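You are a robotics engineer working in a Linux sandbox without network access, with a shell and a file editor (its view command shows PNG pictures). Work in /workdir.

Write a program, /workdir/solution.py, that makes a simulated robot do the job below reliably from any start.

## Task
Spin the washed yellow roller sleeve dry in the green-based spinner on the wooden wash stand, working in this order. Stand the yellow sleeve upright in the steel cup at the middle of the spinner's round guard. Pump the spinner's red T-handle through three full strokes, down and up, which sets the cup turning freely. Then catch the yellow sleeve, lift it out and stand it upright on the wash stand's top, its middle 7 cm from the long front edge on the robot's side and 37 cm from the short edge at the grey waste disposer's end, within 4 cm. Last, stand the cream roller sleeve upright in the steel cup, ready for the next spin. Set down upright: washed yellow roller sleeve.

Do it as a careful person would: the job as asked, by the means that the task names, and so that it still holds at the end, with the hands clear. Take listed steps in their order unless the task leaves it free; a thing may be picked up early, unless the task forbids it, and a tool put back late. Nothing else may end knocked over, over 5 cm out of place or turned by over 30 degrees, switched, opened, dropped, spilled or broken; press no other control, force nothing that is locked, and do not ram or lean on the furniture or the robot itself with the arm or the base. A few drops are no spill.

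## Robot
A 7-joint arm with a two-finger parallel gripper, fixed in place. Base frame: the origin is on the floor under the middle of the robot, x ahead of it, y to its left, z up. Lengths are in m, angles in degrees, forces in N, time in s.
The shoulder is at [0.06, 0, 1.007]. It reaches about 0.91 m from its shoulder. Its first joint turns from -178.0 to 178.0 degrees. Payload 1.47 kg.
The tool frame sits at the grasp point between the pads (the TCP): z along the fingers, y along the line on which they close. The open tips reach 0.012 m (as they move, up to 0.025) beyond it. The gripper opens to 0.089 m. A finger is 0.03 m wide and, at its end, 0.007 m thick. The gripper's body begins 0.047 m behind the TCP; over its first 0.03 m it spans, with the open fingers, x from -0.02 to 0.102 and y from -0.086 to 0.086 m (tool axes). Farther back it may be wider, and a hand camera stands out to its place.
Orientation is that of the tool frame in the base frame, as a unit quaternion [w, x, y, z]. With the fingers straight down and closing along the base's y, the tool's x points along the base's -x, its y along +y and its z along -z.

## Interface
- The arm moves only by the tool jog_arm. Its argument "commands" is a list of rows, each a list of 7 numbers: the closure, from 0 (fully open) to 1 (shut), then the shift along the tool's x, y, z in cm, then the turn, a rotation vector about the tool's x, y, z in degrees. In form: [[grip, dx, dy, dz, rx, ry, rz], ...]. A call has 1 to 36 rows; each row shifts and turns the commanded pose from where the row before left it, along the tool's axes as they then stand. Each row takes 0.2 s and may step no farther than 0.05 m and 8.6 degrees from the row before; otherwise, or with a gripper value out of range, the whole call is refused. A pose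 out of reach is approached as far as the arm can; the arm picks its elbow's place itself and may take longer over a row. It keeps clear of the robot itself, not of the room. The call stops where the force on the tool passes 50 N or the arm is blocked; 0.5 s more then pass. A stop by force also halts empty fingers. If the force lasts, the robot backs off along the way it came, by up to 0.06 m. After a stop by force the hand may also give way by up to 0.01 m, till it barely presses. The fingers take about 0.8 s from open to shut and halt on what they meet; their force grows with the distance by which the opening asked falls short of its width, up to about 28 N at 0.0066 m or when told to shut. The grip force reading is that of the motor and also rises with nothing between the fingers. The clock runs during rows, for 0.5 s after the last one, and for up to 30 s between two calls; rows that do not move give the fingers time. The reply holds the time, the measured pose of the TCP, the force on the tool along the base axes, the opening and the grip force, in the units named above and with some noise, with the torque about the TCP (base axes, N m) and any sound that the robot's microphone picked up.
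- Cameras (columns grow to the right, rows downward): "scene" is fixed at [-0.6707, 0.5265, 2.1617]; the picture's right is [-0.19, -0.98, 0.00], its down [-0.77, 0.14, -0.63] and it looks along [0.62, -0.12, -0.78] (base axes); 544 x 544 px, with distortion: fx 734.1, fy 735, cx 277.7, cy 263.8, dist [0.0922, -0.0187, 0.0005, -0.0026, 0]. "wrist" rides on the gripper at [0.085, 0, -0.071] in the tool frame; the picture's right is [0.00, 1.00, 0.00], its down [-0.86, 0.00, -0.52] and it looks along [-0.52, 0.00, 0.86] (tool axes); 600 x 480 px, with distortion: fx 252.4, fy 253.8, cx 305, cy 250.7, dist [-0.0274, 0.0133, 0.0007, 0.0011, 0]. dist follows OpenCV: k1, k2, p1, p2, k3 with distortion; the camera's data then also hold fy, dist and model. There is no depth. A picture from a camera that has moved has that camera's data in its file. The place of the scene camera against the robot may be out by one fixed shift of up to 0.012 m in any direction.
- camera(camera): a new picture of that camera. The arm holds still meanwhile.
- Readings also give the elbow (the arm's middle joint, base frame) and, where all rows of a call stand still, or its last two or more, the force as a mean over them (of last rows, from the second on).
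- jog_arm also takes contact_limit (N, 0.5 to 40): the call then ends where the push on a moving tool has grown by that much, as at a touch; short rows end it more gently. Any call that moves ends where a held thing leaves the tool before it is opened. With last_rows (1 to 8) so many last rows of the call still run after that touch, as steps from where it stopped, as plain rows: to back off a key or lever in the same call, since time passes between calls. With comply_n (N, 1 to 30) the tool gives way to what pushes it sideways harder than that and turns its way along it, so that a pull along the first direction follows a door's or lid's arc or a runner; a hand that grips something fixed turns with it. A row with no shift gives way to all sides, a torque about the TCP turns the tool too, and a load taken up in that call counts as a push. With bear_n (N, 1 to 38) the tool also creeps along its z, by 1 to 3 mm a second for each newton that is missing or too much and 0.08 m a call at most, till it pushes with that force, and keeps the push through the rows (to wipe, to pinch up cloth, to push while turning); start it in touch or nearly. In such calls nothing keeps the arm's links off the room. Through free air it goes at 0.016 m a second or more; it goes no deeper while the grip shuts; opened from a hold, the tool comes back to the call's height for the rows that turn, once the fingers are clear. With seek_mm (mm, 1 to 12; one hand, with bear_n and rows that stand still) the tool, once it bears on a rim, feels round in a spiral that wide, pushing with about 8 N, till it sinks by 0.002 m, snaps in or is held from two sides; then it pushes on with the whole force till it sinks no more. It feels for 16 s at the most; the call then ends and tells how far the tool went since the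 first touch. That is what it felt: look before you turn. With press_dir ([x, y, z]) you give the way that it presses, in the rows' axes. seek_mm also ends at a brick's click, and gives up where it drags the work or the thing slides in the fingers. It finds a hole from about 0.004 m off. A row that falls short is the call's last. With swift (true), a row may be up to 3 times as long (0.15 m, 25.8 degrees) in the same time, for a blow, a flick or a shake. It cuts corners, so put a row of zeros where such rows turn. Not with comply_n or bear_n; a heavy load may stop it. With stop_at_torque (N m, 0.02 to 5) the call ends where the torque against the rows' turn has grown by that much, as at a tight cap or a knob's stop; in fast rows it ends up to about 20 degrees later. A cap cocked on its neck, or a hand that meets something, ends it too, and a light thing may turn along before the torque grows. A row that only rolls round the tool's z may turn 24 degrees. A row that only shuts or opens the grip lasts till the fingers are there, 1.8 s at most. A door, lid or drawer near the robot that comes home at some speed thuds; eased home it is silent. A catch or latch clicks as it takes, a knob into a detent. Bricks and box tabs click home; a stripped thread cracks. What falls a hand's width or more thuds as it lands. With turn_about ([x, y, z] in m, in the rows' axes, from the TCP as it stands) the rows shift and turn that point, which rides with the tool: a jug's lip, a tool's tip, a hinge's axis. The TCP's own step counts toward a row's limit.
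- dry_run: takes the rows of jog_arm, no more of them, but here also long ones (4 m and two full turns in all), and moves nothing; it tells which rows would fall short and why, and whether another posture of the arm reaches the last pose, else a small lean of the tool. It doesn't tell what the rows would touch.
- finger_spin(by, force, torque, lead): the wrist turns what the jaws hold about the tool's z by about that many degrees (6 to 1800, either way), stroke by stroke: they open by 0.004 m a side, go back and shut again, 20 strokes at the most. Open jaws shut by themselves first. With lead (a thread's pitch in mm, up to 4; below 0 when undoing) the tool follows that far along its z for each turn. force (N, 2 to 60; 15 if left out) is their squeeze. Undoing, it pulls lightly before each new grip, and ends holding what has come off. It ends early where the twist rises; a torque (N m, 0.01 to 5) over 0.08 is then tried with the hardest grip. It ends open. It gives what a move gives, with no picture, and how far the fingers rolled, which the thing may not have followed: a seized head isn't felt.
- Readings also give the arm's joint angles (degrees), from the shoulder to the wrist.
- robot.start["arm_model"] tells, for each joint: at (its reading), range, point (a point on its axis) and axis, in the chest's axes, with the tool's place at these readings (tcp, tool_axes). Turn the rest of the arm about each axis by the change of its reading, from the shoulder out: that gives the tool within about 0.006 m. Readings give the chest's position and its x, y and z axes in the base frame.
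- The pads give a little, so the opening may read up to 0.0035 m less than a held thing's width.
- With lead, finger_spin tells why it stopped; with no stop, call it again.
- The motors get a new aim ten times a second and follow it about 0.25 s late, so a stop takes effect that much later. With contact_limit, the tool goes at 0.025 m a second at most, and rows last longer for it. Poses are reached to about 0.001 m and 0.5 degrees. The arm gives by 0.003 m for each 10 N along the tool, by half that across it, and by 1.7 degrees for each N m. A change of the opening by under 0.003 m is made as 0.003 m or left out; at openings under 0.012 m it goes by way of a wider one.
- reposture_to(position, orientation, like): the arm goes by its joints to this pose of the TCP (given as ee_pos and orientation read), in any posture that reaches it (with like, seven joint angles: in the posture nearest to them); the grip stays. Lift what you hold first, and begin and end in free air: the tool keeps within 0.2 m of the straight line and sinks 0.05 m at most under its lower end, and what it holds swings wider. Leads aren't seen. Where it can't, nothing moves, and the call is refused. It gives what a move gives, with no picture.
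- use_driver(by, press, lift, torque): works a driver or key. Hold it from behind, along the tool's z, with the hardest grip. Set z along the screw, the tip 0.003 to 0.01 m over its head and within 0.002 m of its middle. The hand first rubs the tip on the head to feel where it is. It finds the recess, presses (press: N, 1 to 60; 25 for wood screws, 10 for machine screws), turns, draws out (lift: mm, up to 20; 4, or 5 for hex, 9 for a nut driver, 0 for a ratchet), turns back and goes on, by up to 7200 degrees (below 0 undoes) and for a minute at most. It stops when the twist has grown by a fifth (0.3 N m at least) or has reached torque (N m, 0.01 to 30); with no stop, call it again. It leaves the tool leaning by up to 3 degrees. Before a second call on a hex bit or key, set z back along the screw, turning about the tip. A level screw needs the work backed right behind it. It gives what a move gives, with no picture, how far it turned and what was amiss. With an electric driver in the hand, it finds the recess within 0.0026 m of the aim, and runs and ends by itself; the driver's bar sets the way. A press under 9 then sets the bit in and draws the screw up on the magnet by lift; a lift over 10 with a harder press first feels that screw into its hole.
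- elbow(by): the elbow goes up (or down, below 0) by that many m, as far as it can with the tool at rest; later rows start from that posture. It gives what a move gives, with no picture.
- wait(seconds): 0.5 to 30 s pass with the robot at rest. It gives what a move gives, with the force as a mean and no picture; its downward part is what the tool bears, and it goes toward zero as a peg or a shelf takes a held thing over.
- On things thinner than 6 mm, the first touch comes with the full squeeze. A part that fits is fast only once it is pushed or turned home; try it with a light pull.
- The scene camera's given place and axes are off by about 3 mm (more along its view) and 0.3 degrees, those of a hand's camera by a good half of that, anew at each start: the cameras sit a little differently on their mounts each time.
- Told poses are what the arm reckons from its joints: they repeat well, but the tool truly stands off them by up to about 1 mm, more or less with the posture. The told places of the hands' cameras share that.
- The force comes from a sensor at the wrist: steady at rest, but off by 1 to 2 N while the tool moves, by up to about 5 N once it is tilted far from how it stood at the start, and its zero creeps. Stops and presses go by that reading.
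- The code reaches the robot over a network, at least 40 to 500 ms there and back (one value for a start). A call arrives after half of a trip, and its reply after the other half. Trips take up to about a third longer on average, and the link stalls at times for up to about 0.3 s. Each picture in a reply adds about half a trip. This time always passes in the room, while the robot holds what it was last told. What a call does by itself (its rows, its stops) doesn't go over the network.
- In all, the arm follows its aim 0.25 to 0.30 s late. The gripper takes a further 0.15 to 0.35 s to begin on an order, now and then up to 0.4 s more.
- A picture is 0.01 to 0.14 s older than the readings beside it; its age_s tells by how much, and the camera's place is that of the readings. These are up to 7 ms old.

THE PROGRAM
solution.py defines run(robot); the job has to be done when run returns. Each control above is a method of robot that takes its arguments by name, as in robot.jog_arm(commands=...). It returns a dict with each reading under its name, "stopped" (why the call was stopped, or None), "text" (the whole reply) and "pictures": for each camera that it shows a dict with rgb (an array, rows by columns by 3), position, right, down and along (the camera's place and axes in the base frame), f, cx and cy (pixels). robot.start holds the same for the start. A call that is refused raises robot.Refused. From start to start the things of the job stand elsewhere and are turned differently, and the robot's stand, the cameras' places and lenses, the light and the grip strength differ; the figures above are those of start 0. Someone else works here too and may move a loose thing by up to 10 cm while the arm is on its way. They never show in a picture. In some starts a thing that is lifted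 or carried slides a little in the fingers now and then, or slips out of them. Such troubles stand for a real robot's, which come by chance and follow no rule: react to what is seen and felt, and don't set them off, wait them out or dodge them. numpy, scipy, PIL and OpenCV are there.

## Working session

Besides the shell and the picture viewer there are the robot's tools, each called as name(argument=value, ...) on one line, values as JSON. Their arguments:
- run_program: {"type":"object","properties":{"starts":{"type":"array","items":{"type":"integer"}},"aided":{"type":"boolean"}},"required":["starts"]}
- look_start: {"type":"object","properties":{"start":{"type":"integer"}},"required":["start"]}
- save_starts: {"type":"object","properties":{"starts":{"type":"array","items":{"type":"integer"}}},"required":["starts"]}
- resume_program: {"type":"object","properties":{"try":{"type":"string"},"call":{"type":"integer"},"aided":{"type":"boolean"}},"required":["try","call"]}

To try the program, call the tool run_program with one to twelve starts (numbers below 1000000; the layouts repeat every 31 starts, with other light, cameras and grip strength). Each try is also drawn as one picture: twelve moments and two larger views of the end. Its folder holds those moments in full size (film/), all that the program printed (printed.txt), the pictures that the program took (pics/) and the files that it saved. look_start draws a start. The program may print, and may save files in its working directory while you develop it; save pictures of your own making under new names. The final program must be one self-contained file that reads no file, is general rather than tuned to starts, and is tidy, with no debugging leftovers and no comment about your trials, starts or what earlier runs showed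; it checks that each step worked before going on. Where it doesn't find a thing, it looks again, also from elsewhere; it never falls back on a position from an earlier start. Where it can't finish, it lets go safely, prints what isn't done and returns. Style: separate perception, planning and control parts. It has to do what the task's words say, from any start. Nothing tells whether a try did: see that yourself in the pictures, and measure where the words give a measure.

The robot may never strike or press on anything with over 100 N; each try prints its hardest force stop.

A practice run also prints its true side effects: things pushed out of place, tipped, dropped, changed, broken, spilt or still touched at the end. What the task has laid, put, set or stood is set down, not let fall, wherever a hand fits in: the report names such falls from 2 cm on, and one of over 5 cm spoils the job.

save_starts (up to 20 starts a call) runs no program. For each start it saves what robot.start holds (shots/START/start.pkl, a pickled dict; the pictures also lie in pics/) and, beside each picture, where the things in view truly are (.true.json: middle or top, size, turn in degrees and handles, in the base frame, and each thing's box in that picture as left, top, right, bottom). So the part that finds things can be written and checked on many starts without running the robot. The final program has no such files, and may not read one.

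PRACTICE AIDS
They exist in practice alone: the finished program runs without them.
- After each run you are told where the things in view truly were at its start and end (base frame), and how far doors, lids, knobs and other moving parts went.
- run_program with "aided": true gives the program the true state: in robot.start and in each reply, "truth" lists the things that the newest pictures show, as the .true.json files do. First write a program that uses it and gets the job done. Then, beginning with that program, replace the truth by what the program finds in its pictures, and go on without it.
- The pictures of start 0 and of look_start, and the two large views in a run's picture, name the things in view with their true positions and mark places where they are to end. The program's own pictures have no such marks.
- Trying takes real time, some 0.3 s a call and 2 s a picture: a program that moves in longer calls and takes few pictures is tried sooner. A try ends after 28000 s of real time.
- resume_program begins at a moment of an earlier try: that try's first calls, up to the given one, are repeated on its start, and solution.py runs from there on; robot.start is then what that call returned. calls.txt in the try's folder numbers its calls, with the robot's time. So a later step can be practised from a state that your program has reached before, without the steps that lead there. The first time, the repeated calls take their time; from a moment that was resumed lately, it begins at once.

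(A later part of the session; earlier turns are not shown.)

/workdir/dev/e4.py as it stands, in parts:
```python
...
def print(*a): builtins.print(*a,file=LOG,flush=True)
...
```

```bash
cd /workdir; python - <<'E'
import numpy as np
D={186:((.368,.453),-45,(.315,.337),(.177,.614)),187:((.509,.453),-45,(.436,.34),(.318,.615)),188:((.58,.17),-45,(.508,.058),(.389,.332)),
189:((.368,.523),-45,(.299,.41),(.174,.686)),190:((.73,-.19),-90,(.6,-.218),(.711,.06)),191:((.438,.382),-45,(.365,.269),(.246,.544)),
192:((.509,.382),-45,(.44,.269),(.319,.544)),193:((.29,.53),0,(.32,.401),(.041,.508)),194:((.453,-.368),-135,(.341,-.298),(.614,-.175)),
195:((.544,.417),-45,(.475,.305),(.353,.58)),196:((.53,.01),-90,(.401,-.019),(.508,.262)),197:((.651,.382),-45,(.576,.271),(.459,.544))}
for s,(c,a,y,k) in D.items():
    a=np.radians(a);R=np.array([[np.cos(a),np.sin(a)],[-np.sin(a),np.cos(a)]])
    p=R@(np.array(y)-c);q=R@(np.array(k)-c)
    print(s,'front %.1f cm, disposer end %.1f cm, miss %.1f cm; cream off cup %.1f mm'%((p[1]+.2)*100,(.4-p[0])*100,100*np.hypot(p[0]-.03,p[1]+.13),1000*np.hypot(q[0]+.25,q[1]+.02)))
E
for d in runs/038_start*; do echo $d $(wc -l < $d/printed.txt) $(grep -ci "left the tool\|thud" $d/calls.txt); done; head -30 runs/038_start186/calls.txt | cut -c1-200
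```

```text
186 front 8.0 cm, disposer end 35.5 cm, miss 1.8 cm; cream off cup 1.6 mm
187 front 6.8 cm, disposer end 37.2 cm, miss 0.2 cm; cream off cup 0.6 mm
188 front 7.0 cm, disposer end 37.2 cm, miss 0.2 cm; cream off cup 0.6 mm
189 front 7.1 cm, disposer end 36.9 cm, miss 0.2 cm; cream off cup 3.1 mm
190 front 7.0 cm, disposer end 37.2 cm, miss 0.2 cm; cream off cup 1.0 mm
191 front 6.8 cm, disposer end 37.2 cm, miss 0.2 cm; cream off cup 1.3 mm
192 front 7.1 cm, disposer end 36.9 cm, miss 0.2 cm; cream off cup 1.1 mm
193 front 7.1 cm, disposer end 37.0 cm, miss 0.1 cm; cream off cup 2.2 mm
194 front 7.1 cm, disposer end 37.0 cm, miss 0.1 cm; cream off cup 2.6 mm
195 front 7.2 cm, disposer end 37.0 cm, miss 0.2 cm; cream off cup 0.4 mm
196 front 7.1 cm, disposer end 37.1 cm, miss 0.1 cm; cream off cup 2.8 mm
197 front 6.8 cm, disposer end 37.5 cm, miss 0.5 cm; cream off cup 1.3 mm
runs/038_start186 1 0
runs/038_start187 1 0
runs/038_start188 1 0
runs/038_start189 1 0
runs/038_start190 1 0
runs/038_start191 1 0
runs/038_start192 1 0
runs/038_start193 1 0
runs/038_start194 1 0
runs/038_start195 1 0
runs/038_start196 1 0
runs/038_start197 1 0
1 4.8 s jog_arm
2 5.3 s camera
3 9.1 s jog_arm
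4 14.8 s jog_arm
5 15.3 s camera
6 18.4 s jog_arm
7 20.9 s jog_arm
8 21.3 s camera
9 24.7 s jog_arm
10 25.2 s camera
11 30.4 s jog_arm
12 34.0 s jog_arm
13 39.5 s jog_arm
14 40.0 s camera
15 43.3 s jog_arm
16 43.8 s camera
17 45.5 s jog_arm
18 48.7 s jog_arm
19 50.6 s jog_arm
20 52.4 s jog_arm
21 52.9 s camera
22 53.6 s camera
23 54.3 s camera
24 55.1 s camera
25 55.8 s camera
26 58.1 s jog_arm
27 58.6 s camera
28 62.4 s jog_arm
29 62.9 s camera
30 66.5 s jog_arm
```

View /workdir/runs/038_start186/film.png

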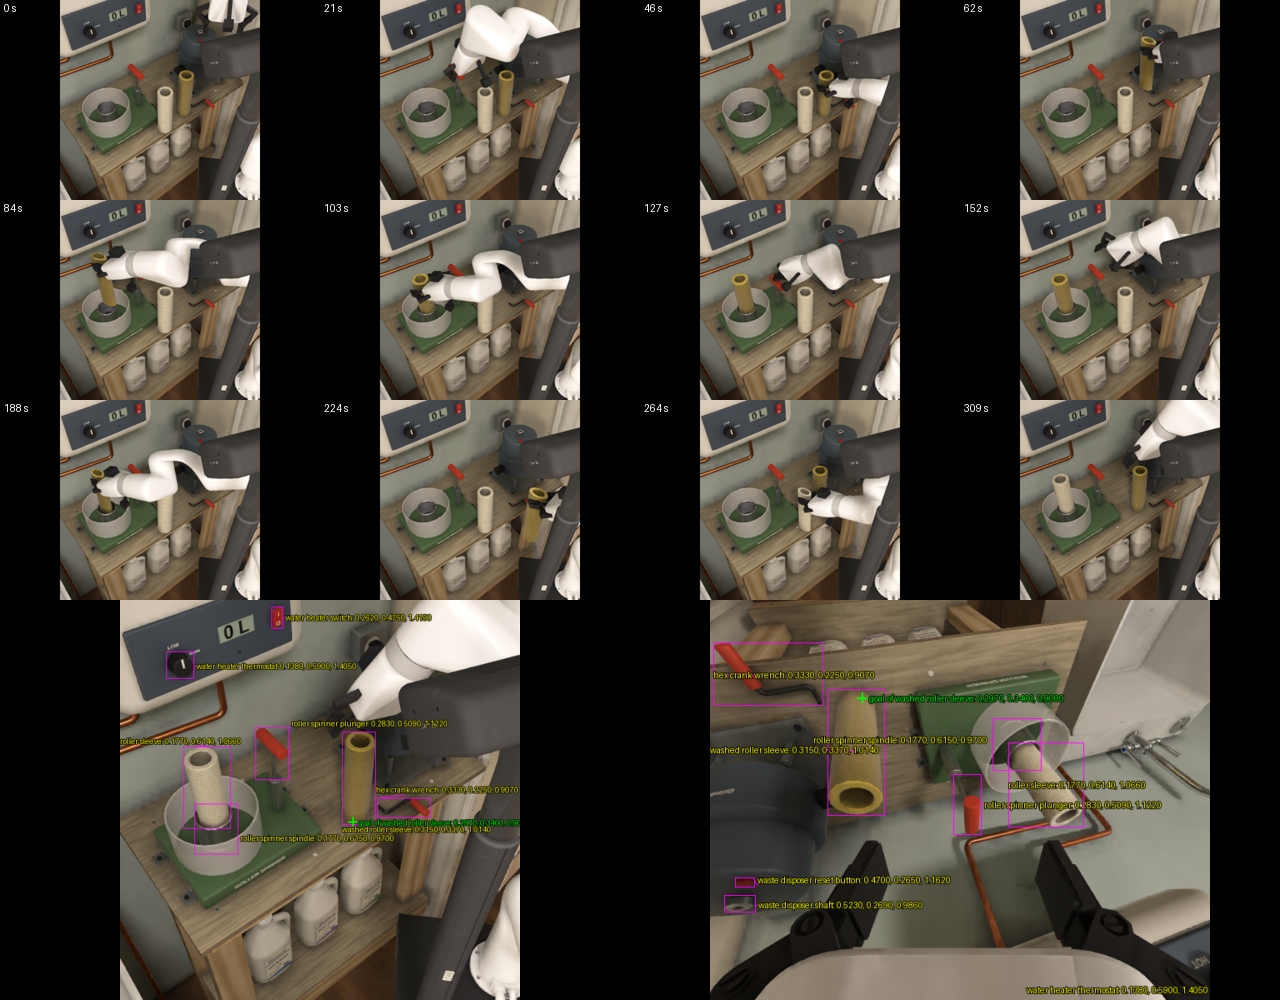

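run_program(starts=[198,199,200,201,202,203,204,205,206,207])

```text
start 198: the program ran to its end; ended at 382 s after 207 calls; force stops 0; side effects: none; picture: runs/039_start198/film.png
truly, at the start (base frame, m): washed roller sleeve middle [0.268, -0.247, 1.014], turned -174.0 degrees; roller spinner cup top [0.545, -0.177, 0.952], turned -135.0 degrees; roller spinner plunger middle [0.438, -0.283, 1.122], slid to -0.0 (shut 0.0, open 0.08); wash stand top top [0.382, -0.368, 0.9], turned -135.0 degrees; roller sleeve middle [0.36, -0.166, 1.014], turned -136.0 degrees; water heater switch middle [0.404, -0.263, 1.415], turned to -7.0 degrees (shut -7.0, open 7.0)
truly, at the end (base frame, m): washed roller sleeve middle [0.27, -0.295, 1.014], turned -14.0 degrees; roller spinner plunger middle [0.438, -0.283, 1.122], slid to -0.0 (shut 0.0, open 0.08); wash stand top top [0.382, -0.368, 0.9], turned -135.0 degrees; roller sleeve middle [0.546, -0.177, 1.066], turned -96.0 degrees; water heater switch middle [0.404, -0.263, 1.415], turned to -7.0 degrees (shut -7.0, open 7.0); waste disposer reset button middle [0.195, -0.47, 1.162], slid to -0.0 (shut 0.0, open 0.003); roller spinner spindle middle [0.545, -0.177, 0.97], turned to 7396.9 degrees (shut 0.0, open 360.0); water heater inlet valve middle [0.654, -0.291, 1.23], turned to 90.0 degrees (shut 90.0, open 0.0)
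truly, parts that move: roller spinner plunger slides from 0 (shut) to 80 (open) mm: -0 at the start, -0 to 80 on the way, -0 at the end; water heater switch turns from -7 (shut) to 7 (open) degrees: -7 at the start, -7 to -7 on the way, -7 at the end; waste disposer reset button slides from 0 (shut) to 3 (open) mm: -0 at the start, -0 to -0 on the way, -0 at the end; water heater thermostat turns from 0 (shut) to 160 (open) degrees: 0 at the start, 0 to 0 on the way, 0 at the end; roller spinner spindle turns from 0 (shut) to 360 (open) degrees: 0 at the start, 0 to 7400.7 on the way, 7396.9 at the end; water heater inlet valve turns from 90 (shut) to 0 (open) degrees: 90 at the start, 90 to 90 on the way, 90 at the end; waste disposer shaft turns from 0 (shut) to 360 (open) degrees: 0 at the start, 0 to 0 on the way, 0 at the end; waste disposer switch turns from -7 (shut) to 7 (open) degrees: -7 at the start, -7 to -7 on the way, -7 at the end
Done: the yellow sleeve is spun and stands on the wash stand, the cream one stands in the cup.

start 199: the program ran to its end; ended at 339 s after 194 calls; force stops 0; side effects: none; picture: runs/039_start199/film.png
truly, at the start (base frame, m): washed roller sleeve middle [0.358, -0.238, 1.014], turned 169.0 degrees; roller spinner plunger middle [0.438, -0.353, 1.122], slid to -0.0 (shut 0.0, open 0.08); wash stand top top [0.382, -0.438, 0.9], turned -135.0 degrees; roller sleeve middle [0.484, -0.102, 1.014], turned -124.0 degrees; water heater thermostat middle [0.52, -0.208, 1.405], turned to 0.0 degrees (shut 0.0, open 160.0); water heater inlet valve middle [0.654, -0.361, 1.23], turned to 90.0 degrees (shut 90.0, open 0.0)
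truly, at the end (base frame, m): washed roller sleeve middle [0.268, -0.365, 1.014], turned -58.0 degrees; roller spinner plunger middle [0.438, -0.353, 1.122], slid to -0.0 (shut 0.0, open 0.08); wash stand top top [0.382, -0.438, 0.9], turned -135.0 degrees; roller sleeve middle [0.541, -0.248, 1.066], turned -116.0 degrees; water heater thermostat middle [0.52, -0.208, 1.405], turned to 0.0 degrees (shut 0.0, open 160.0); water heater inlet valve middle [0.654, -0.361, 1.23], turned to 90.0 degrees (shut 90.0, open 0.0); roller spinner spindle middle [0.545, -0.247, 0.97], turned to 7701.6 degrees (shut 0.0, open 360.0)
truly, parts that move: roller spinner plunger slides from 0 (shut) to 80 (open) mm: -0 at the start, -0 to 80 on the way, -0 at the end; water heater thermostat turns from 0 (shut) to 160 (open) degrees: 0 at the start, 0 to 0 on the way, 0 at the end; water heater inlet valve turns from 90 (shut) to 0 (open) degrees: 90 at the start, 90 to 90 on the way, 90 at the end; roller spinner spindle turns from 0 (shut) to 360 (open) degrees: 0 at the start, 0 to 7701.6 on the way, 7701.6 at the end; waste disposer reset button slides from 0 (shut) to 3 (open) mm: -0 at the start, -0 to -0 on the way, -0 at the end; waste disposer shaft turns from 0 (shut) to 360 (open) degrees: 0 at the start, 0 to 0 on the way, 0 at the end; water heater switch turns from -7 (shut) to 7 (open) degrees: -7 at the start, -7 to -7 on the way, -7 at the end; waste disposer switch turns from -7 (shut) to 7 (open) degrees: -7 at the start, -7 to -7 on the way, -7 at the end
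Done: the yellow sleeve is spun and stands on the wash stand, the cream one stands in the cup.

start 200: the program ran to its end; ended at 207 s after 123 calls; force stops 0; side effects: none; picture: runs/039_start200/film.png
truly, at the start (base frame, m): washed roller sleeve middle [0.27, -0.457, 1.014], turned 38.0 degrees; roller spinner plunger middle [0.438, -0.495, 1.122], slid to -0.0 (shut 0.0, open 0.08); wash stand top top [0.382, -0.58, 0.9], turned -135.0 degrees; roller sleeve middle [0.424, -0.305, 1.014], turned -85.0 degrees
truly, at the end (base frame, m): washed roller sleeve middle [0.267, -0.505, 1.014], turned -50.0 degrees; roller spinner cup top [0.544, -0.389, 0.952], turned 172.0 degrees; roller spinner plunger middle [0.438, -0.495, 1.122], slid to -0.0 (shut 0.0, open 0.08); wash stand top top [0.382, -0.58, 0.9], turned -135.0 degrees; roller sleeve middle [0.544, -0.389, 1.066], turned -73.0 degrees; water heater switch middle [0.404, -0.475, 1.415], turned to -7.0 degrees (shut -7.0, open 7.0); water heater thermostat middle [0.52, -0.35, 1.405], turned to 0.0 degrees (shut 0.0, open 160.0); waste disposer reset button middle [0.194, -0.682, 1.162], slid to -0.0 (shut 0.0, open 0.003)
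truly, parts that move: roller spinner plunger slides from 0 (shut) to 80 (open) mm: -0 at the start, -0 to 80 on the way, -0 at the end; water heater switch turns from -7 (shut) to 7 (open) degrees: -7 at the start, -7 to -7 on the way, -7 at the end; water heater thermostat turns from 0 (shut) to 160 (open) degrees: 0 at the start, 0 to 0 on the way, 0 at the end; water heater inlet valve turns from 90 (shut) to 0 (open) degrees: 90 at the start, 90 to 90 on the way, 90 at the end; roller spinner spindle turns from 0 (shut) to 360 (open) degrees: 0 at the start, 0 to 7148.2 on the way, 7147.5 at the end; waste disposer reset button slides from 0 (shut) to 3 (open) mm: -0 at the start, -0 to -0 on the way, -0 at the end; waste disposer shaft turns from 0 (shut) to 360 (open) degrees: 0 at the start, 0 to 0 on the way, 0 at the end; waste disposer switch turns from -7 (shut) to 7 (open) degrees: -7 at the start, -7 to -7 on the way, -7 at the end
Done: the yellow sleeve is spun and stands on the wash stand, the cream one stands in the cup.

start 201: the program ran to its end; ended at 193 s after 122 calls; force stops 0; side effects: none; picture: runs/039_start201/film.png
truly, at the start (base frame, m): washed roller sleeve middle [0.521, 0.026, 1.014], turned 134.0 degrees; roller spinner cup top [0.66, 0.21, 0.952], turned -90.0 degrees; roller spinner plunger middle [0.66, 0.06, 1.122], slid to -0.0 (shut 0.0, open 0.08); wash stand top top [0.68, -0.04, 0.9], turned -90.0 degrees; roller sleeve middle [0.506, 0.224, 1.014], turned 92.0 degrees; water heater switch middle [0.622, 0.05, 1.415], turned to -7.0 degrees (shut -7.0, open 7.0); waste disposer reset button middle [0.62, -0.245, 1.162], slid to -0.0 (shut 0.0, open 0.003)
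truly, at the end (base frame, m): washed roller sleeve middle [0.548, -0.068, 1.014], turned 56.0 degrees; roller spinner plunger middle [0.66, 0.06, 1.122], slid to -0.0 (shut 0.0, open 0.08); wash stand top top [0.68, -0.04, 0.9], turned -90.0 degrees; roller sleeve middle [0.658, 0.21, 1.066], turned 94.0 degrees; water heater thermostat middle [0.615, 0.22, 1.405], turned to 0.0 degrees (shut 0.0, open 160.0); water heater switch middle [0.622, 0.05, 1.415], turned to -7.0 degrees (shut -7.0, open 7.0); roller spinner spindle middle [0.66, 0.21, 0.97], turned to 7503.2 degrees (shut 0.0, open 360.0); water heater inlet valve middle [0.818, 0.206, 1.23], turned to 90.0 degrees (shut 90.0, open 0.0)
truly, parts that move: roller spinner plunger slides from 0 (shut) to 80 (open) mm: -0 at the start, -0 to 80 on the way, -0 at the end; water heater switch turns from -7 (shut) to 7 (open) degrees: -7 at the start, -7 to -7 on the way, -7 at the end; waste disposer reset button slides from 0 (shut) to 3 (open) mm: -0 at the start, -0 to -0 on the way, -0 at the end; water heater thermostat turns from 0 (shut) to 160 (open) degrees: 0 at the start, 0 to 0 on the way, 0 at the end; roller spinner spindle turns from 0 (shut) to 360 (open) degrees: 0 at the start, 0 to 7506.3 on the way, 7503.2 at the end; waste disposer shaft turns from 0 (shut) to 360 (open) degrees: 0 at the start, 0 to 0 on the way, 0 at the end; water heater inlet valve turns from 90 (shut) to 0 (open) degrees: 90 at the start, 90 to 90 on the way, 90 at the end; waste disposer switch turns from -7 (shut) to 7 (open) degrees: -7 at the start, -7 to -7 on the way, -7 at the end
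Done: the yellow sleeve is spun and stands on the wash stand, the cream one stands in the cup.

start 202: the program ran to its end; ended at 279 s after 209 calls; force stops 0; side effects: none; picture: runs/039_start202/film.png
truly, at the start (base frame, m): washed roller sleeve middle [0.333, 0.248, 1.014], turned -62.0 degrees; roller spinner plunger middle [0.495, 0.297, 1.122], slid to -0.0 (shut 0.0, open 0.08); wash stand top top [0.58, 0.24, 0.9], turned -45.0 degrees; roller sleeve middle [0.212, 0.389, 1.014], turned 52.0 degrees; water heater switch middle [0.475, 0.263, 1.415], turned to -7.0 degrees (shut -7.0, open 7.0); waste disposer reset button middle [0.682, 0.053, 1.162], slid to -0.0 (shut 0.0, open 0.003); water heater thermostat middle [0.35, 0.378, 1.405], turned to 0.0 degrees (shut 0.0, open 160.0); hex crank wrench middle [0.546, 0.013, 0.907], turned -45.0 degrees
truly, at the end (base frame, m): washed roller sleeve middle [0.508, 0.127, 1.014], turned -26.0 degrees; roller spinner plunger middle [0.495, 0.297, 1.122], slid to -0.0 (shut 0.0, open 0.08); wash stand top top [0.58, 0.24, 0.9], turned -45.0 degrees; roller sleeve middle [0.39, 0.403, 1.066], turned 34.0 degrees; water heater switch middle [0.475, 0.263, 1.415], turned to -7.0 degrees (shut -7.0, open 7.0); waste disposer reset button middle [0.682, 0.053, 1.162], slid to -0.0 (shut 0.0, open 0.003); hex crank wrench middle [0.546, 0.013, 0.907], turned -45.0 degrees
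truly, parts that move: roller spinner plunger slides from 0 (shut) to 80 (open) mm: -0 at the start, -0 to 80 on the way, -0 at the end; water heater switch turns from -7 (shut) to 7 (open) degrees: -7 at the start, -7 to -7 on the way, -7 at the end; waste disposer reset button slides from 0 (shut) to 3 (open) mm: -0 at the start, -0 to -0 on the way, -0 at the end; water heater thermostat turns from 0 (shut) to 160 (open) degrees: 0 at the start, 0 to 0 on the way, 0 at the end; water heater inlet valve turns from 90 (shut) to 0 (open) degrees: 90 at the start, 90 to 90 on the way, 90 at the end; roller spinner spindle turns from 0 (shut) to 360 (open) degrees: 0 at the start, -1.1 to 7219.4 on the way, 7217.8 at the end; waste disposer shaft turns from 0 (shut) to 360 (open) degrees: 0 at the start, 0 to 0 on the way, 0 at the end; waste disposer switch turns from -7 (shut) to 7 (open) degrees: -7 at the start, -7 to -7 on the way, -7 at the end
Done: the yellow sleeve is spun and stands on the wash stand, the cream one stands in the cup.

start 203: the program ran to its end; ended at 222 s after 137 calls; force stops 0; side effects: none; picture: runs/039_start203/film.png
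truly, at the start (base frame, m): washed roller sleeve middle [0.371, 0.171, 1.014], turned -9.0 degrees; roller spinner cup top [0.51, 0.36, 0.952], turned -90.0 degrees; roller spinner plunger middle [0.51, 0.21, 1.122], slid to -0.0 (shut 0.0, open 0.08); wash stand top top [0.53, 0.11, 0.9], turned -90.0 degrees; roller sleeve middle [0.373, 0.283, 1.014], turned -90.0 degrees; waste disposer reset button middle [0.47, -0.095, 1.162], slid to -0.0 (shut 0.0, open 0.003); water heater switch middle [0.472, 0.2, 1.415], turned to -7.0 degrees (shut -7.0, open 7.0); water heater thermostat middle [0.465, 0.37, 1.405], turned to 0.0 degrees (shut 0.0, open 160.0); waste disposer shaft middle [0.51, -0.13, 0.986], turned to 0.0 degrees (shut 0.0, open 360.0)
truly, at the end (base frame, m): washed roller sleeve middle [0.399, 0.082, 1.014], turned -26.0 degrees; roller spinner plunger middle [0.51, 0.21, 1.122], slid to -0.0 (shut 0.0, open 0.08); wash stand top top [0.53, 0.11, 0.9], turned -90.0 degrees; roller sleeve middle [0.511, 0.36, 1.066], turned -66.0 degrees; water heater switch middle [0.472, 0.2, 1.415], turned to -7.0 degrees (shut -7.0, open 7.0); water heater thermostat middle [0.465, 0.37, 1.405], turned to 0.0 degrees (shut 0.0, open 160.0); water heater inlet valve middle [0.668, 0.356, 1.23], turned to 90.0 degrees (shut 90.0, open 0.0); waste disposer reset button middle [0.47, -0.095, 1.162], slid to -0.0 (shut 0.0, open 0.003); roller spinner spindle middle [0.51, 0.36, 0.97], turned to 7633.2 degrees (shut 0.0, open 360.0)
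truly, parts that move: roller spinner plunger slides from 0 (shut) to 80 (open) mm: -0 at the start, -0 to 80 on the way, -0 at the end; waste disposer reset button slides from 0 (shut) to 3 (open) mm: -0 at the start, -0 to -0 on the way, -0 at the end; water heater switch turns from -7 (shut) to 7 (open) degrees: -7 at the start, -7 to -7 on the way, -7 at the end; water heater thermostat turns from 0 (shut) to 160 (open) degrees: 0 at the start, 0 to 0 on the way, 0 at the end; waste disposer shaft turns from 0 (shut) to 360 (open) degrees: 0 at the start, 0 to 0 on the way, 0 at the end; water heater inlet valve turns from 90 (shut) to 0 (open) degrees: 90 at the start, 90 to 90 on the way, 90 at the end; roller spinner spindle turns from 0 (shut) to 360 (open) degrees: 0 at the start, -0.1 to 7636 on the way, 7633.2 at the end; waste disposer switch turns from -7 (shut) to 7 (open) degrees: -7 at the start, -7 to -7 on the way, -7 at the end
Done: the yellow sleeve is spun and stands on the wash stand, the cream one stands in the cup.

start 204: the program ran to its end; ended at 213 s after 123 calls; force stops 0; side effects: none; picture: runs/039_start204/film.png
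truly, at the start (base frame, m): washed roller sleeve middle [0.308, -0.429, 1.014], turned 6.0 degrees; roller spinner cup top [0.545, -0.389, 0.952], turned -135.0 degrees; roller spinner plunger middle [0.439, -0.495, 1.122], slid to -0.0 (shut 0.0, open 0.08); wash stand top top [0.382, -0.58, 0.9], turned -135.0 degrees; roller sleeve middle [0.467, -0.264, 1.014], turned -167.0 degrees; water heater thermostat middle [0.52, -0.35, 1.405], turned to 0.0 degrees (shut 0.0, open 160.0); water heater switch middle [0.404, -0.475, 1.415], turned to -7.0 degrees (shut -7.0, open 7.0)
truly, at the end (base frame, m): washed roller sleeve middle [0.27, -0.51, 1.014], turned -118.0 degrees; roller spinner plunger middle [0.439, -0.495, 1.122], slid to -0.0 (shut 0.0, open 0.08); wash stand top top [0.382, -0.58, 0.9], turned -135.0 degrees; roller sleeve middle [0.545, -0.39, 1.066], turned 149.0 degrees; water heater switch middle [0.404, -0.475, 1.415], turned to -7.0 degrees (shut -7.0, open 7.0); water heater thermostat middle [0.52, -0.35, 1.405], turned to 0.0 degrees (shut 0.0, open 160.0)
truly, parts that move: roller spinner plunger slides from 0 (shut) to 80 (open) mm: -0 at the start, -0 to 80 on the way, -0 at the end; water heater thermostat turns from 0 (shut) to 160 (open) degrees: 0 at the start, 0 to 0 on the way, 0 at the end; water heater switch turns from -7 (shut) to 7 (open) degrees: -7 at the start, -7 to -7 on the way, -7 at the end; water heater inlet valve turns from 90 (shut) to 0 (open) degrees: 90 at the start, 90 to 90 on the way, 90 at the end; roller spinner spindle turns from 0 (shut) to 360 (open) degrees: 0 at the start, -0.8 to 7806.4 on the way, 7806.4 at the end; waste disposer reset button slides from 0 (shut) to 3 (open) mm: -0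 at the start, -0 to -0 on the way, -0 at the end; waste disposer shaft turns from 0 (shut) to 360 (open) degrees: 0 at the start, 0 to 0 on the way, 0 at the end; waste disposer switch turns from -7 (shut) to 7 (open) degrees: -7 at the start, -7 to -7 on the way, -7 at the end
Done: the yellow sleeve is spun and stands on the wash stand, the cream one stands in the cup.

start 205: the program ran to its end; ended at 212 s after 135 calls; force stops 0; side effects: none; picture: runs/039_start205/film.png
truly, at the start (base frame, m): washed roller sleeve middle [0.51, 0.041, 1.014], turned -90.0 degrees; roller spinner plunger middle [0.66, -0.04, 1.122], slid to -0.0 (shut 0.0, open 0.08); wash stand top top [0.68, -0.14, 0.9], turned -90.0 degrees; roller sleeve middle [0.52, 0.215, 1.014], turned -63.0 degrees; water heater switch middle [0.621, -0.05, 1.415], turned to -7.0 degrees (shut -7.0, open 7.0)
truly, at the end (base frame, m): washed roller sleeve middle [0.55, -0.17, 1.014], turned 148.0 degrees; roller spinner plunger middle [0.66, -0.04, 1.122], slid to -0.0 (shut 0.0, open 0.08); wash stand top top [0.68, -0.14, 0.9], turned -90.0 degrees; roller sleeve middle [0.659, 0.111, 1.066], turned -87.0 degrees; water heater switch middle [0.621, -0.05, 1.415], turned to -7.0 degrees (shut -7.0, open 7.0); water heater thermostat middle [0.615, 0.12, 1.405], turned to 0.0 degrees (shut 0.0, open 160.0); waste disposer reset button middle [0.62, -0.345, 1.162], slid to -0.0 (shut 0.0, open 0.003); roller spinner spindle middle [0.66, 0.11, 0.97], turned to 7447.7 degrees (shut 0.0, open 360.0)
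truly, parts that move: roller spinner plunger slides from 0 (shut) to 80 (open) mm: -0 at the start, -0 to 80 on the way, -0 at the end; water heater switch turns from -7 (shut) to 7 (open) degrees: -7 at the start, -7 to -7 on the way, -7 at the end; waste disposer reset button slides from 0 (shut) to 3 (open) mm: -0 at the start, -0 to -0 on the way, -0 at the end; water heater thermostat turns from 0 (shut) to 160 (open) degrees: 0 at the start, 0 to 0 on the way, 0 at the end; water heater inlet valve turns from 90 (shut) to 0 (open) degrees: 90 at the start, 90 to 90 on the way, 90 at the end; roller spinner spindle turns from 0 (shut) to 360 (open) degrees: 0 at the start, 0 to 7447.7 on the way, 7447.7 at the end; tap spout turns from 0 (shut) to 60 (open) degrees: 0 at the start, 0 to 0 on the way, 0 at the end; waste disposer shaft turns from 0 (shut) to 360 (open) degrees: 0 at the start, 0 to 0 on the way, 0 at the end
Done: the yellow sleeve is spun and stands on the wash stand, the cream one stands in the cup.

start 206: the program ran to its end; ended at 227 s after 133 calls; force stops 0; side effects: none; picture: runs/039_start206/film.png
truly, at the start (base frame, m): washed roller sleeve middle [0.529, -0.123, 1.014], turned -133.0 degrees; roller spinner cup top [0.66, 0.11, 0.952], turned -90.0 degrees; roller spinner plunger middle [0.66, -0.04, 1.122], slid to -0.0 (shut 0.0, open 0.08); wash stand top top [0.68, -0.14, 0.9], turned -90.0 degrees; roller sleeve middle [0.52, 0.133, 1.014], turned -129.0 degrees; water heater switch middle [0.621, -0.05, 1.415], turned to -7.0 degrees (shut -7.0, open 7.0); water heater thermostat middle [0.615, 0.12, 1.405], turned to 0.0 degrees (shut 0.0, open 160.0); waste disposer reset button middle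 [0.62, -0.345, 1.162], slid to -0.0 (shut 0.0, open 0.003)
truly, at the end (base frame, m): washed roller sleeve middle [0.546, -0.172, 1.014], turned -151.0 degrees; roller spinner cup top [0.66, 0.11, 0.952], turned -78.0 degrees; roller spinner plunger middle [0.66, -0.04, 1.122], slid to -0.0 (shut 0.0, open 0.08); wash stand top top [0.68, -0.14, 0.9], turned -90.0 degrees; roller sleeve middle [0.66, 0.109, 1.066], turned 167.0 degrees; water heater switch middle [0.621, -0.05, 1.415], turned to -7.0 degrees (shut -7.0, open 7.0); waste disposer reset button middle [0.62, -0.345, 1.162], slid to -0.0 (shut 0.0, open 0.003); water heater thermostat middle [0.615, 0.12, 1.405], turned to 0.0 degrees (shut 0.0, open 160.0)
truly, parts that move: roller spinner plunger slides from 0 (shut) to 80 (open) mm: -0 at the start, -0 to 80 on the way, -0 at the end; water heater switch turns from -7 (shut) to 7 (open) degrees: -7 at the start, -7 to -7 on the way, -7 at the end; water heater thermostat turns from 0 (shut) to 160 (open) degrees: 0 at the start, 0 to 0 on the way, 0 at the end; waste disposer reset button slides from 0 (shut) to 3 (open) mm: -0 at the start, -0 to -0 on the way, -0 at the end; roller spinner spindle turns from 0 (shut) to 360 (open) degrees: 0 at the start, -0.1 to 7216.8 on the way, 7212.4 at the end; water heater inlet valve turns from 90 (shut) to 0 (open) degrees: 90 at the start, 90 to 90 on the way, 90 at the end; waste disposer shaft turns from 0 (shut) to 360 (open) degrees: 0 at the start, 0 to 0 on the way, 0 at the end; waste disposer switch turns from -7 (shut) to 7 (open) degrees: -7 at the start, -7 to -7 on the way, -7 at the end
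Done: the yellow sleeve is spun and stands on the wash stand, the cream one stands in the cup.

start 207: the program ran to its end; ended at 228 s after 123 calls; force stops 0; side effects: none; picture: runs/039_start207/film.png
truly, at the start (base frame, m): washed roller sleeve middle [0.364, 0.413, 1.014], turned 150.0 degrees; roller spinner cup top [0.09, 0.56, 0.952], turned 0.0 degrees; roller spinner plunger middle [0.24, 0.56, 1.122], slid to -0.0 (shut 0.0, open 0.08); wash stand top top [0.34, 0.58, 0.9], turned 0.0 degrees; roller sleeve middle [0.073, 0.409, 1.014], turned -156.0 degrees; water heater switch middle [0.25, 0.521, 1.415], turned to -7.0 degrees (shut -7.0, open 7.0); water heater thermostat middle [0.08, 0.515, 1.405], turned to 0.0 degrees (shut 0.0, open 160.0)
truly, at the end (base frame, m): washed roller sleeve middle [0.369, 0.454, 1.014], turned 86.0 degrees; roller spinner plunger middle [0.24, 0.56, 1.122], slid to -0.0 (shut 0.0, open 0.08); wash stand top top [0.34, 0.58, 0.9], turned 0.0 degrees; roller sleeve middle [0.09, 0.56, 1.066], turned 164.0 degrees; water heater switch middle [0.25, 0.521, 1.415], turned to -7.0 degrees (shut -7.0, open 7.0); water heater thermostat middle [0.08, 0.515, 1.405], turned to 0.0 degrees (shut 0.0, open 160.0); waste disposer reset button middle [0.545, 0.52, 1.162], slid to -0.0 (shut 0.0, open 0.003)
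truly, parts that move: roller spinner plunger slides from 0 (shut) to 80 (open) mm: -0 at the start, -0 to 80 on the way, -0 at the end; water heater switch turns from -7 (shut) to 7 (open) degrees: -7 at the start, -7 to -7 on the way, -7 at the end; water heater thermostat turns from 0 (shut) to 160 (open) degrees: 0 at the start, 0 to 0 on the way, 0 at the end; waste disposer reset button slides from 0 (shut) to 3 (open) mm: -0 at the start, -0 to -0 on the way, -0 at the end; roller spinner spindle turns from 0 (shut) to 360 (open) degrees: 0 at the start, -1.2 to 7465.7 on the way, 7465.5 at the end; waste disposer switch turns from -7 (shut) to 7 (open) degrees: -7 at the start, -7 to -7 on the way, -7 at the end; waste disposer shaft turns from 0 (shut) to 360 (open) degrees: 0 at the start, 0 to 0 on the way, 0 at the end; water heater inlet valve turns from 90 (shut) to 0 (open) degrees: 90 at the start, 90 to 90 on the way, 90 at the end
Done: the yellow sleeve is spun and stands on the wash stand, the cream one stands in the cup.
```

```bash
cd /workdir; for s in 198 199 202; do echo == $s; awk '{print $4}' runs/039_start$s/calls.txt | sort | uniq -c; done; awk '{printf "%s:%s%s ", $1,$2,substr($4,1,1)}' runs/039_start198/calls.txt; echo; ls runs/039_start198 runs/039_start198/film; sed -n 1080,1455p solution.py
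```

```text
== 198
    123 camera
     84 jog_arm
== 199
     74 camera
    120 jog_arm
== 202
    123 camera
     86 jog_arm
1:4.1j 2:6.8j 3:7.3c 4:14.6j 5:15.2c 6:19.6j 7:20.1c 8:24.8j 9:25.4c 10:30.5j 11:36.4j 12:39.6j 13:42.8j 14:43.4c 15:46.5j 16:47.1c 17:48.9j 18:52.0j 19:53.9j 20:54.5c 21:55.3c 22:56.2c 23:57.0c 24:57.7c 25:60.3j 26:61.0c 27:62.5c 28:63.2c 29:64.0c 30:64.8c 31:65.7c 32:70.2j 33:70.7c 34:72.2c 35:73.2c 36:74.0c 37:75.0c 38:75.8c 39:81.0j 40:81.7c 41:83.2c 42:84.0c 43:84.8c 44:85.6c 45:86.3c 46:89.8j 47:90.3c 48:91.8c 49:92.7c 50:93.5c 51:94.3c 52:95.0c 53:98.7j 54:99.3c 55:100.9c 56:101.7c 57:102.6c 58:103.3c 59:104.2c 60:107.2j 61:107.7c 62:109.0c 63:109.9c 64:110.8c 65:111.6c 66:112.4c 67:115.1j 68:115.8c 69:117.2c 70:118.1c 71:118.9c 72:119.7c 73:120.5c 74:122.9j 75:125.7j 76:130.1j 77:132.6j 78:135.6j 79:138.8j 80:139.3c 81:143.0j 82:147.4j 83:151.0j 84:154.1j 85:156.4j 86:159.3j 87:161.2j 88:163.4j 89:164.0c 90:165.9j 91:169.1j 92:171.3j 93:171.8c 94:173.7j 95:176.8j 96:179.2j 97:179.7c 98:182.3j 99:185.2j 100:189.2j 101:194.9j 102:195.4c 103:200.4j 104:204.1j 105:207.2j 106:207.8c 107:211.2j 108:211.8c 109:213.6j 110:216.9j 111:218.9j 112:220.7j 113:221.3c 114:222.2c 115:223.0c 116:223.8c 117:224.6c 118:226.9j 119:227.5c 120:229.0c 121:229.8c 122:230.6c 123:231.4c 124:232.2c 125:235.5j 126:236.1c 127:237.8c 128:238.6c 129:239.4c 130:240.3c 131:241.1c 132:244.1j 133:244.8c 134:246.3c 135:247.1c 136:247.9c 137:248.7c 138:249.6c 139:253.6j 140:254.3c 141:256.0c 142:256.8c 143:257.6c 144:258.4c 145:259.1c 146:262.6j 147:263.3c 148:264.9c 149:265.7c 150:266.4c 151:267.3c 152:268.2c 153:273.7j 154:274.3c 155:275.9c 156:276.7c 157:277.6c 158:278.3c 159:279.1c 160:284.0j 161:284.5c 162:286.1c 163:286.8c 164:287.7c 165:288.5c 166:289.4c 167:293.2j 168:296.1j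 169:299.2j 170:302.1j 171:302.7c 172:308.2j 173:313.4j 174:316.8j 175:317.4c 176:320.8j 177:321.3c 178:323.2j 179:326.6j 180:328.6j 181:330.5j 182:331.0c 183:331.9c 184:332.8c 185:333.6c 186:334.4c 187:336.7j 188:337.3c 189:341.2j 190:341.8c 191:346.2j 192:346.8c 193:350.2j 194:350.8c 195:354.5j 196:355.1c 197:358.1j 198:358.8c 199:361.6j 200:362.2c 201:364.7j 202:367.5j 203:372.0j 204:374.9j 205:377.7j 206:380.9j 207:381.4c 
runs/039_start198:
calls.txt
film
film.png
pics
printed.txt
solution.py

runs/039_start198/film:
00_0s.png
01_25s.png
02_43s.png
03_66s.png
04_86s.png
05_110s.png
06_130s.png
07_166s.png
08_211s.png
09_263s.png
10_313s.png
11_382s.png
        self.random = np.random.default_rng(0)
        self.scene_picture, first = (Picture(robot.start["pictures"][camera], self.hand.pose)
                                     for camera in ("scene", "wrist"))
        self.scene, self.views = Scene(first), [first]
        self.held = None
        self.strokes = 0

    # ---- Moving ----------------------------------------------------------------------

    @property
    def tool(self):
        return np.linalg.inv(self.scene.stand) @ self.hand.pose

    @property
    def planner(self):
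        return Planner(self.arm, self.scene.stand, self.random)

    def plan(self, *stages):
        return self.planner.plan(self.hand.joints, self.tool, stages)

    def sleeve_solids(self, but=None):
        return [sleeve_solid(foot) for name, foot in self.scene.feet.items() if name != but]

    def go(self, *goals, pace=1.0):
        for goal in goals:
            stopped = self.hand.move(self.scene.stand @ goal, pace)
            if stopped or np.linalg.norm((self.tool - goal)[:3, 3]) > 0.01:
                raise Setback(f"the arm was held up: {stopped or 'it fell short'}")

    # ---- Looking ---------------------------------------------------------------------

    def face(self, bearing):
        """Rolls the hand where it is, so that its camera looks as nearly as it can along a bearing."""
        rolls = np.radians(np.arange(-260, 261, 10))
        routes = self.tool @ pose(turn(vectors(0, 0, np.outer(rolls, [0, 0.5, 1]))), np.zeros(3))
        stage = Stage(routes, None, FURNITURE + [UNSEEN])
        joints, grades = np.tile(self.hand.joints, (len(rolls), 1)), 0.6
        for leg in range(2):
            joints, got = self.planner.travel(joints, routes[:, leg], routes[:, leg + 1], stage)
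            grades = np.minimum(grades, got)
        facing = -routes[:, 2, :2, 0] @ [np.cos(bearing), np.sin(bearing)]
        self.go(*routes[np.argmax(2 * grades + 0.3 * facing - 0.02 * abs(rolls)), 1:])

    def view(self, targets, reach, elevation, azimuth, doubt=0.0):
        """Takes a picture that shows the targets, with room for doubt about where the furniture is.

        While a sleeve is missing, the arm keeps above wherever it may stand.
        """
        solids = FURNITURE + PLUNGER + self.sleeve_solids()
        stages = []
        if len(self.scene.feet) < len(SLEEVE_RADIUS):
            if tool_room(self.tool[None], self.tool[None], OPEN_HAND, [UNSEEN])[0] < 0.015:
                stages.append(Stage(*rising_routes(self.random, self.tool), solids))
            solids = solids + [UNSEEN]
        solids = self.planner.widened(solids, self.hand.joints, doubt)
        stages.append(Stage(*view_routes(self.random, self.scene.mount, targets, solids, reach, elevation, azimuth),
                            solids))
        for way, route in self.plan(*stages):
            self.go(*way, *route)
        return self.hand.look()

    def guess_stand(self):
        """Places the stand by the colours in all views so far; tells whether they fit well enough to go by."""
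        self.scene.stand, quality = find_stand([self.scene_picture] + self.views, self.random)
        return quality > 0.4

    def find_spinner(self):
        """Finds the stand by its colours and then by its edges, from one side after another if need be."""
        for offset in np.radians([0, 120, -120]):
            if self.guess_stand():
                break
            x, y = CUP - self.tool[:2, 3]
            self.face(np.arctan2(y, x) + offset)
            self.views.append(self.hand.look())
        for azimuth, doubt in zip(self.AZIMUTHS, (0.08, 0.06, 0.04, 0.02)):
            with suppress(Setback):
                self.views.append(self.view(WORK_AREA, (0.42, 0.62), (35, 65), azimuth, doubt))
                if self.guess_stand() and self.scene.fit_stand(self.views[1:]):
                    return
        raise Unfinished("the spinner was not found")

    def see_sleeves(self, picture):
        """The yellow sleeve, whose colour is plain, is looked for first; the cream one is the other."""
        return self.scene.search_sleeve("yellow", picture) and self.scene.search_sleeve("cream", picture)

    def look_over(self):
        """Finds both sleeves, from one side after another if need be."""
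        for azimuth in self.AZIMUTHS:
            with suppress(Setback):
                if self.see_sleeves(self.view(WORK_AREA, (0.35, 0.6), (35, 65), azimuth)):
                    return
        raise Unfinished("no view showed both sleeves standing on the wash stand")

    def measure_spinner(self):
        """Refines the cup's place and the camera's mount from two near views."""
        for azimuth in ((-45, -5), (5, 45)):
            with suppress(Setback):
                self.views.append(self.view(SPINNER, (0.27, 0.38), (45, 70), azimuth))
        if not self.scene.fit_stand(self.views[1:]):
            raise Unfinished("the spinner is not where it was seen")

    def sight_sleeve(self, name, tolerance):
        """Checks from close by that a sleeve is still in its place, and refines that place."""
        foot, share = self.scene.fit_sleeve(name, self.hand.look(), self.scene.feet[name])
        if share < 0.55 or np.linalg.norm(foot - self.scene.feet[name]) > tolerance:
            del self.scene.feet[name]
            raise Setback(f"the {name} sleeve is not where it was seen")
        self.scene.feet[name] = foot
        return foot

    # ---- Handling a sleeve -----------------------------------------------------------

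    def plan_transfer(self, name, target):
        """The way to a sleeve, the route that takes it up, the way on and the route that sets it down."""
        foot, solids = self.scene.feet[name], FURNITURE + PLUNGER + self.sleeve_solids(but=name)
        routes, merits = sleeve_routes(self.random, target, solids, leeway=0.022)
        fetch, deliver = self.plan(Stage(*sleeve_routes(self.random, foot, solids), solids + [sleeve_solid(foot)]),
                                   Stage(routes[:, ::-1], merits, solids, GRIP))
        return (*fetch, *deliver)

    def grip(self, name, before, at):
        """Closes in on a sleeve and grips it; returns the pose in which it stands."""
        axes = (at @ GRIP)[:3, :3]
        standing = pose(axes, self.sight_sleeve(name, 0.012))
        try:
            self.go(standing @ np.linalg.inv(GRIP), pace=0.5)
            standing = pose(axes, self.sight_sleeve(name, 0.008))
            self.go(standing @ np.linalg.inv(GRIP), pace=0.5)
            self.hand.set_gap(GRIP_GAP)
            if not self.hand.feels_something() or self.hand.gap > GRIP_GAP + 0.01:
                raise Setback(f"the fingers missed the {name} sleeve")
        except Setback:
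            self.release(before)
            raise
        self.held = HeldSleeve(self.hand.look(self.SHOTS), self.scene.mount, np.linalg.inv(self.tool) @ standing)
        return standing

    def release(self, *away):
        self.hand.set_gap(OPEN_GAP)
        self.held = None
        self.go(*away, pace=0.5)

    @property
    def foot(self):
        return (self.tool @ self.held.pose)[:3, 3]

    def check_hold(self):
        """Looks how the sleeve sits in the fingers, with several pictures if one is too grainy."""
        seen = self.held.follow(self.hand.look(), 0.65) or self.held.follow(self.hand.look(self.SHOTS), 0.33)
        if not seen and not self.hand.feels_something():
            raise Lost("the sleeve slipped out of the fingers")

    def check_slide(self):
        if self.held.slide < -0.01:
            raise Setback("the sleeve slid too far to be carried")

    def lift_off(self):
        """Lifts a gripped sleeve a little and makes sure that it has come along."""
        raised = self.scene.stand @ shifted(self.tool, [0, 0, 0.03])
        for _ in range(3):
            stopped = self.hand.move(raised, 0.6)
            self.check_hold()
            self.check_slide()
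            if not stopped:
                return
        raise Setback(f"the sleeve could not be lifted: {stopped}")

    def bring(self, sleeve):
        """Moves the held sleeve to a pose, allowing for how it has slid in the fingers."""
        for _ in range(4):
            stopped = self.hand.move(self.scene.stand @ carrying(self.tool, self.held.pose, sleeve), 0.6)
            self.check_hold()
            if not stopped and np.linalg.norm(self.foot - sleeve[:3, 3]) < 0.005:
                return
        raise Setback(f"the sleeve could not be carried on: {stopped or 'the arm fell short'}")

    def lower(self, level):
        """Lowers the held sleeve till it is felt to stand; tells whether that is at the level."""
        for _ in range(3):
            drop = self.foot[2] - level
            fast = max(drop - 0.006, 0)
            stopped = self.hand.climb(steps(-fast, 0.005) + steps(fast - drop - 0.008, 0.002), contact_limit=self.TOUCH)
            if not stopped or self.foot[2] < level + 0.006:
                return True
            self.check_hold()
        return self.foot[2] < level + 0.012

    def feel_for_cup(self, seated):
        """Dips the sleeve's foot at the cup's middle, and round that, till it passes the rim.

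        The foot's place is less certain along the hand than across it.
        """
        offsets = grid(np.arange(-2, 3), np.arange(-3, 4)) @ [[0.0032, 0.00175], [0, 0.0035]]
        offsets = offsets[np.argsort(np.linalg.norm(offsets * [1.3, 1], axis=1), kind="stable")]
        for offset in np.vstack([offsets[:3], offsets[:13]]):
            aim = seated @ pose(np.eye(3), [*offset, CUP_RIM_Z + 0.007 - CUP_FLOOR_Z])
            self.bring(aim)
            self.hand.move(self.scene.stand @ shifted(self.tool, aim[:3, 3] - self.foot), 0.3)
            if not self.hand.climb(steps(-0.016, 0.002), contact_limit=self.TOUCH):
                return
            self.hand.climb([aim[2, 3] - self.foot[2], 0])
            self.check_hold()
        raise Setback("the sleeve did not go into the cup")

    def set_down(self, standing):
        """Stands the held sleeve, from above, in the cup or on the top."""
        level = standing[2, 3]
        if in_cup(standing[:3, 3]) and self.foot[2] > CUP_RIM_Z:
            self.feel_for_cup(standing)
            if np.linalg.norm(turn_between(self.tool @ self.held.pose, standing)) > 0.035:
                self.bring(pose(standing[:3, :3], [*self.foot[:2], level + 0.035]))
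        elif not in_cup(standing[:3, 3]) and self.foot[2] > level + 0.03:
            self.bring(shifted(standing, [0, 0, 0.02]))
        if not self.lower(level):
            raise Setback("the sleeve met something on its way down")

    def transfer(self, name, way_there, taking, way_on, setting):
        """Carries a sleeve as planned. If that goes wrong, the sleeve goes back the way it came.

        So does one that has slid far in the fingers, unless it is already on its way to the open top.
        """
        self.go(*way_there, taking[0])
        standing = self.grip(name, *taking[:2])
        offset = (standing - taking[1] @ GRIP)[:3, 3]
        path = [*shifted(taking[2:] @ GRIP, offset), *(via @ GRIP for via in way_on), *setting[:-2] @ GRIP]
        passed, placed = [], setting[-2] @ GRIP
        try:
            self.lift_off()
            for sleeve in path:
                if not passed or not np.allclose(sleeve, passed[-1]):
                    self.bring(sleeve)
                    passed.append(sleeve)
                if in_cup(placed[:3, 3]):
                    self.check_slide()
            self.set_down(placed)
        except Lost:
            del self.scene.feet[name]
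            self.release(*([] if passed else [taking[0]]))
            raise
        except Setback:
            self.put_back(passed[::-1], standing, taking[0])
            raise
        self.scene.feet[name] = placed[:3, 3]
        self.release(setting[-1])

    def put_back(self, path, standing, away):
        try:
            for sleeve in path:
                self.bring(sleeve)
            self.set_down(standing)
        except Setback as trouble:
            raise Unfinished(f"a sleeve could not be put back, as {trouble}") from trouble
        self.release(away)

    def clear_the_way(self, name, target):
        """Stands the other sleeve aside, as far as it can from this one's way."""
        other, = set(SLEEVE_RADIUS) - {name}
        places = vectors(np.arange(-0.36, 0.1, 0.05), -0.165, TOP_Z)
        ends = np.array([self.scene.feet[name], target, AT_GOAL])
        room = np.linalg.norm((places[:, None] - ends)[..., :2], axis=2).min(1)
        for place in places[np.argsort(-room)[:4]]:
            if np.linalg.norm(place - self.scene.feet[other]) > 0.04:
                with suppress(NoWay):
                    return self.transfer(other, *self.plan_transfer(other, place))
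        raise NoWay("the arm has no clear way")

    def put(self, name, target):
        """Sees to it that a sleeve stands at a target."""
        blocked = False
        for attempt in range(self.ATTEMPTS + 1):
            foot = self.scene.feet[name]
            if in_cup(foot) == in_cup(target) and np.linalg.norm(foot - target) < 0.03:
                return
            if attempt == self.ATTEMPTS:
                break
            try:
                if blocked and not any(in_cup(foot) for other, foot in self.scene.feet.items() if other != name):
                    blocked = False
                    self.clear_the_way(name, target)
                else:
                    self.transfer(name, *self.plan_transfer(name, target))
            except Setback as trouble:
                blocked = isinstance(trouble, NoWay)
                print(f"Trying again: {trouble}.")
            self.look_over()
        raise Unfinished(f"the {name} sleeve did not get to its place")

    # ---- Pumping ---------------------------------------------------------------------

    def stroke(self, top, push, bottom):
        """One stroke from just over the handle: a push, and more till it is at the bottom or goes no farther.

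        The arm gives way under the load, so a push is longer than the depth that it reaches.
        Returns the push and the depth that the next stroke can go by.
        """
        stopped = self.hand.climb(steps(-HOVER - 0.002, 0.006) + steps(0.022 - push, 0.02) + [-0.01, -0.006, -0.004, 0])
        asked, depth = push, top - self.tool[2, 3]
        while not stopped and depth < bottom - 0.0005 and asked < STROKE + 0.05:
            more, earlier = max(bottom + 0.001 - depth, 0.004), depth
            stopped = self.hand.climb(steps(-more, 0.006) + [0])
            asked, depth = asked + more, top - self.tool[2, 3]
            if depth < earlier + 0.3 * more:
                break
            push = asked
        self.hand.climb(steps((depth if stopped else asked) + HOVER, 0.025) + [0])
        if depth < STROKE - 0.004:
            raise Setback("the handle did not go all the way down")
        self.strokes += 1
        if not self.scene.handle_is_up(self.hand.look()):
            raise Setback("the handle is not seen back at the top")
        return push + 0.001, min(depth, bottom)

    def find_handle(self):
        """Makes sure that the handle is at the top, from one side after another if need be."""
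        for azimuth in self.AZIMUTHS:
            with suppress(Setback):
                if self.scene.handle_is_up(self.view(SPINNER, (0.27, 0.38), (35, 55), azimuth)):
                    return
        raise Unfinished("the handle has not come back up")

    def pump(self):
        """Pushes the handle down with the shut fingertips, and lets its spring follow them up."""
        for _ in range(self.ATTEMPTS):
            try:
                solids = FURNITURE + self.sleeve_solids()
                (way, (before, over, *_)), = self.plan(Stage(*pump_routes(self.random, solids), solids + PLUNGER))
                self.go(*way, before)
                self.hand.set_gap(0)
                try:
                    push, bottom = STROKE, STROKE + 0.001
                    while self.strokes < 3:
                        self.go(over, pace=0.5)
                        push, bottom = self.stroke(over[2, 3] - HOVER, push, bottom)
                finally:
                    self.go(before, pace=0.5)
                    self.hand.set_gap(OPEN_GAP)
            except Setback as trouble:
                print(f"Looking again: {trouble}.")
                self.find_handle()
            self.look_over()
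            if self.strokes == 3:
                return
        raise Unfinished(f"only {self.strokes} full strokes were made")

    # ---- The whole -------------------------------------------------------------------

    def survey(self):
        self.find_spinner()
        self.see_sleeves(self.views[-1])
        self.measure_spinner()
        self.look_over()

    def let_go(self):
        """Lowers a sleeve that is still held till it rests, and opens the hand."""
        if self.held is not None:
            with suppress(Lost):
                self.lower(TOP_Z)
        self.hand.set_gap(OPEN_GAP)


def run(robot):
    job = Job(robot)
    tasks = [("finding the spinner and the sleeves", job.survey),
             ("standing the yellow sleeve in the cup", lambda: job.put("yellow", IN_CUP)),
             ("pumping three strokes", job.pump),
             ("standing the yellow sleeve on the wash stand", lambda: job.put("yellow", AT_GOAL)),
             ("standing the cream sleeve in the cup", lambda: job.put("cream", IN_CUP)),
             ("checking that the yellow sleeve is still in its place", lambda: job.put("yellow", AT_GOAL))]
    for number, (_, task) in enumerate(tasks):
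        try:
            task()
        except (Unfinished, robot.Refused) as trouble:
            job.let_go()
            print(f"Stopped, as {trouble}. Not done: {'; '.join(words for words, _ in tasks[number:])}.")
            return
    print("Done: the yellow sleeve is spun and stands on the wash stand, the cream one stands in the cup.")
```

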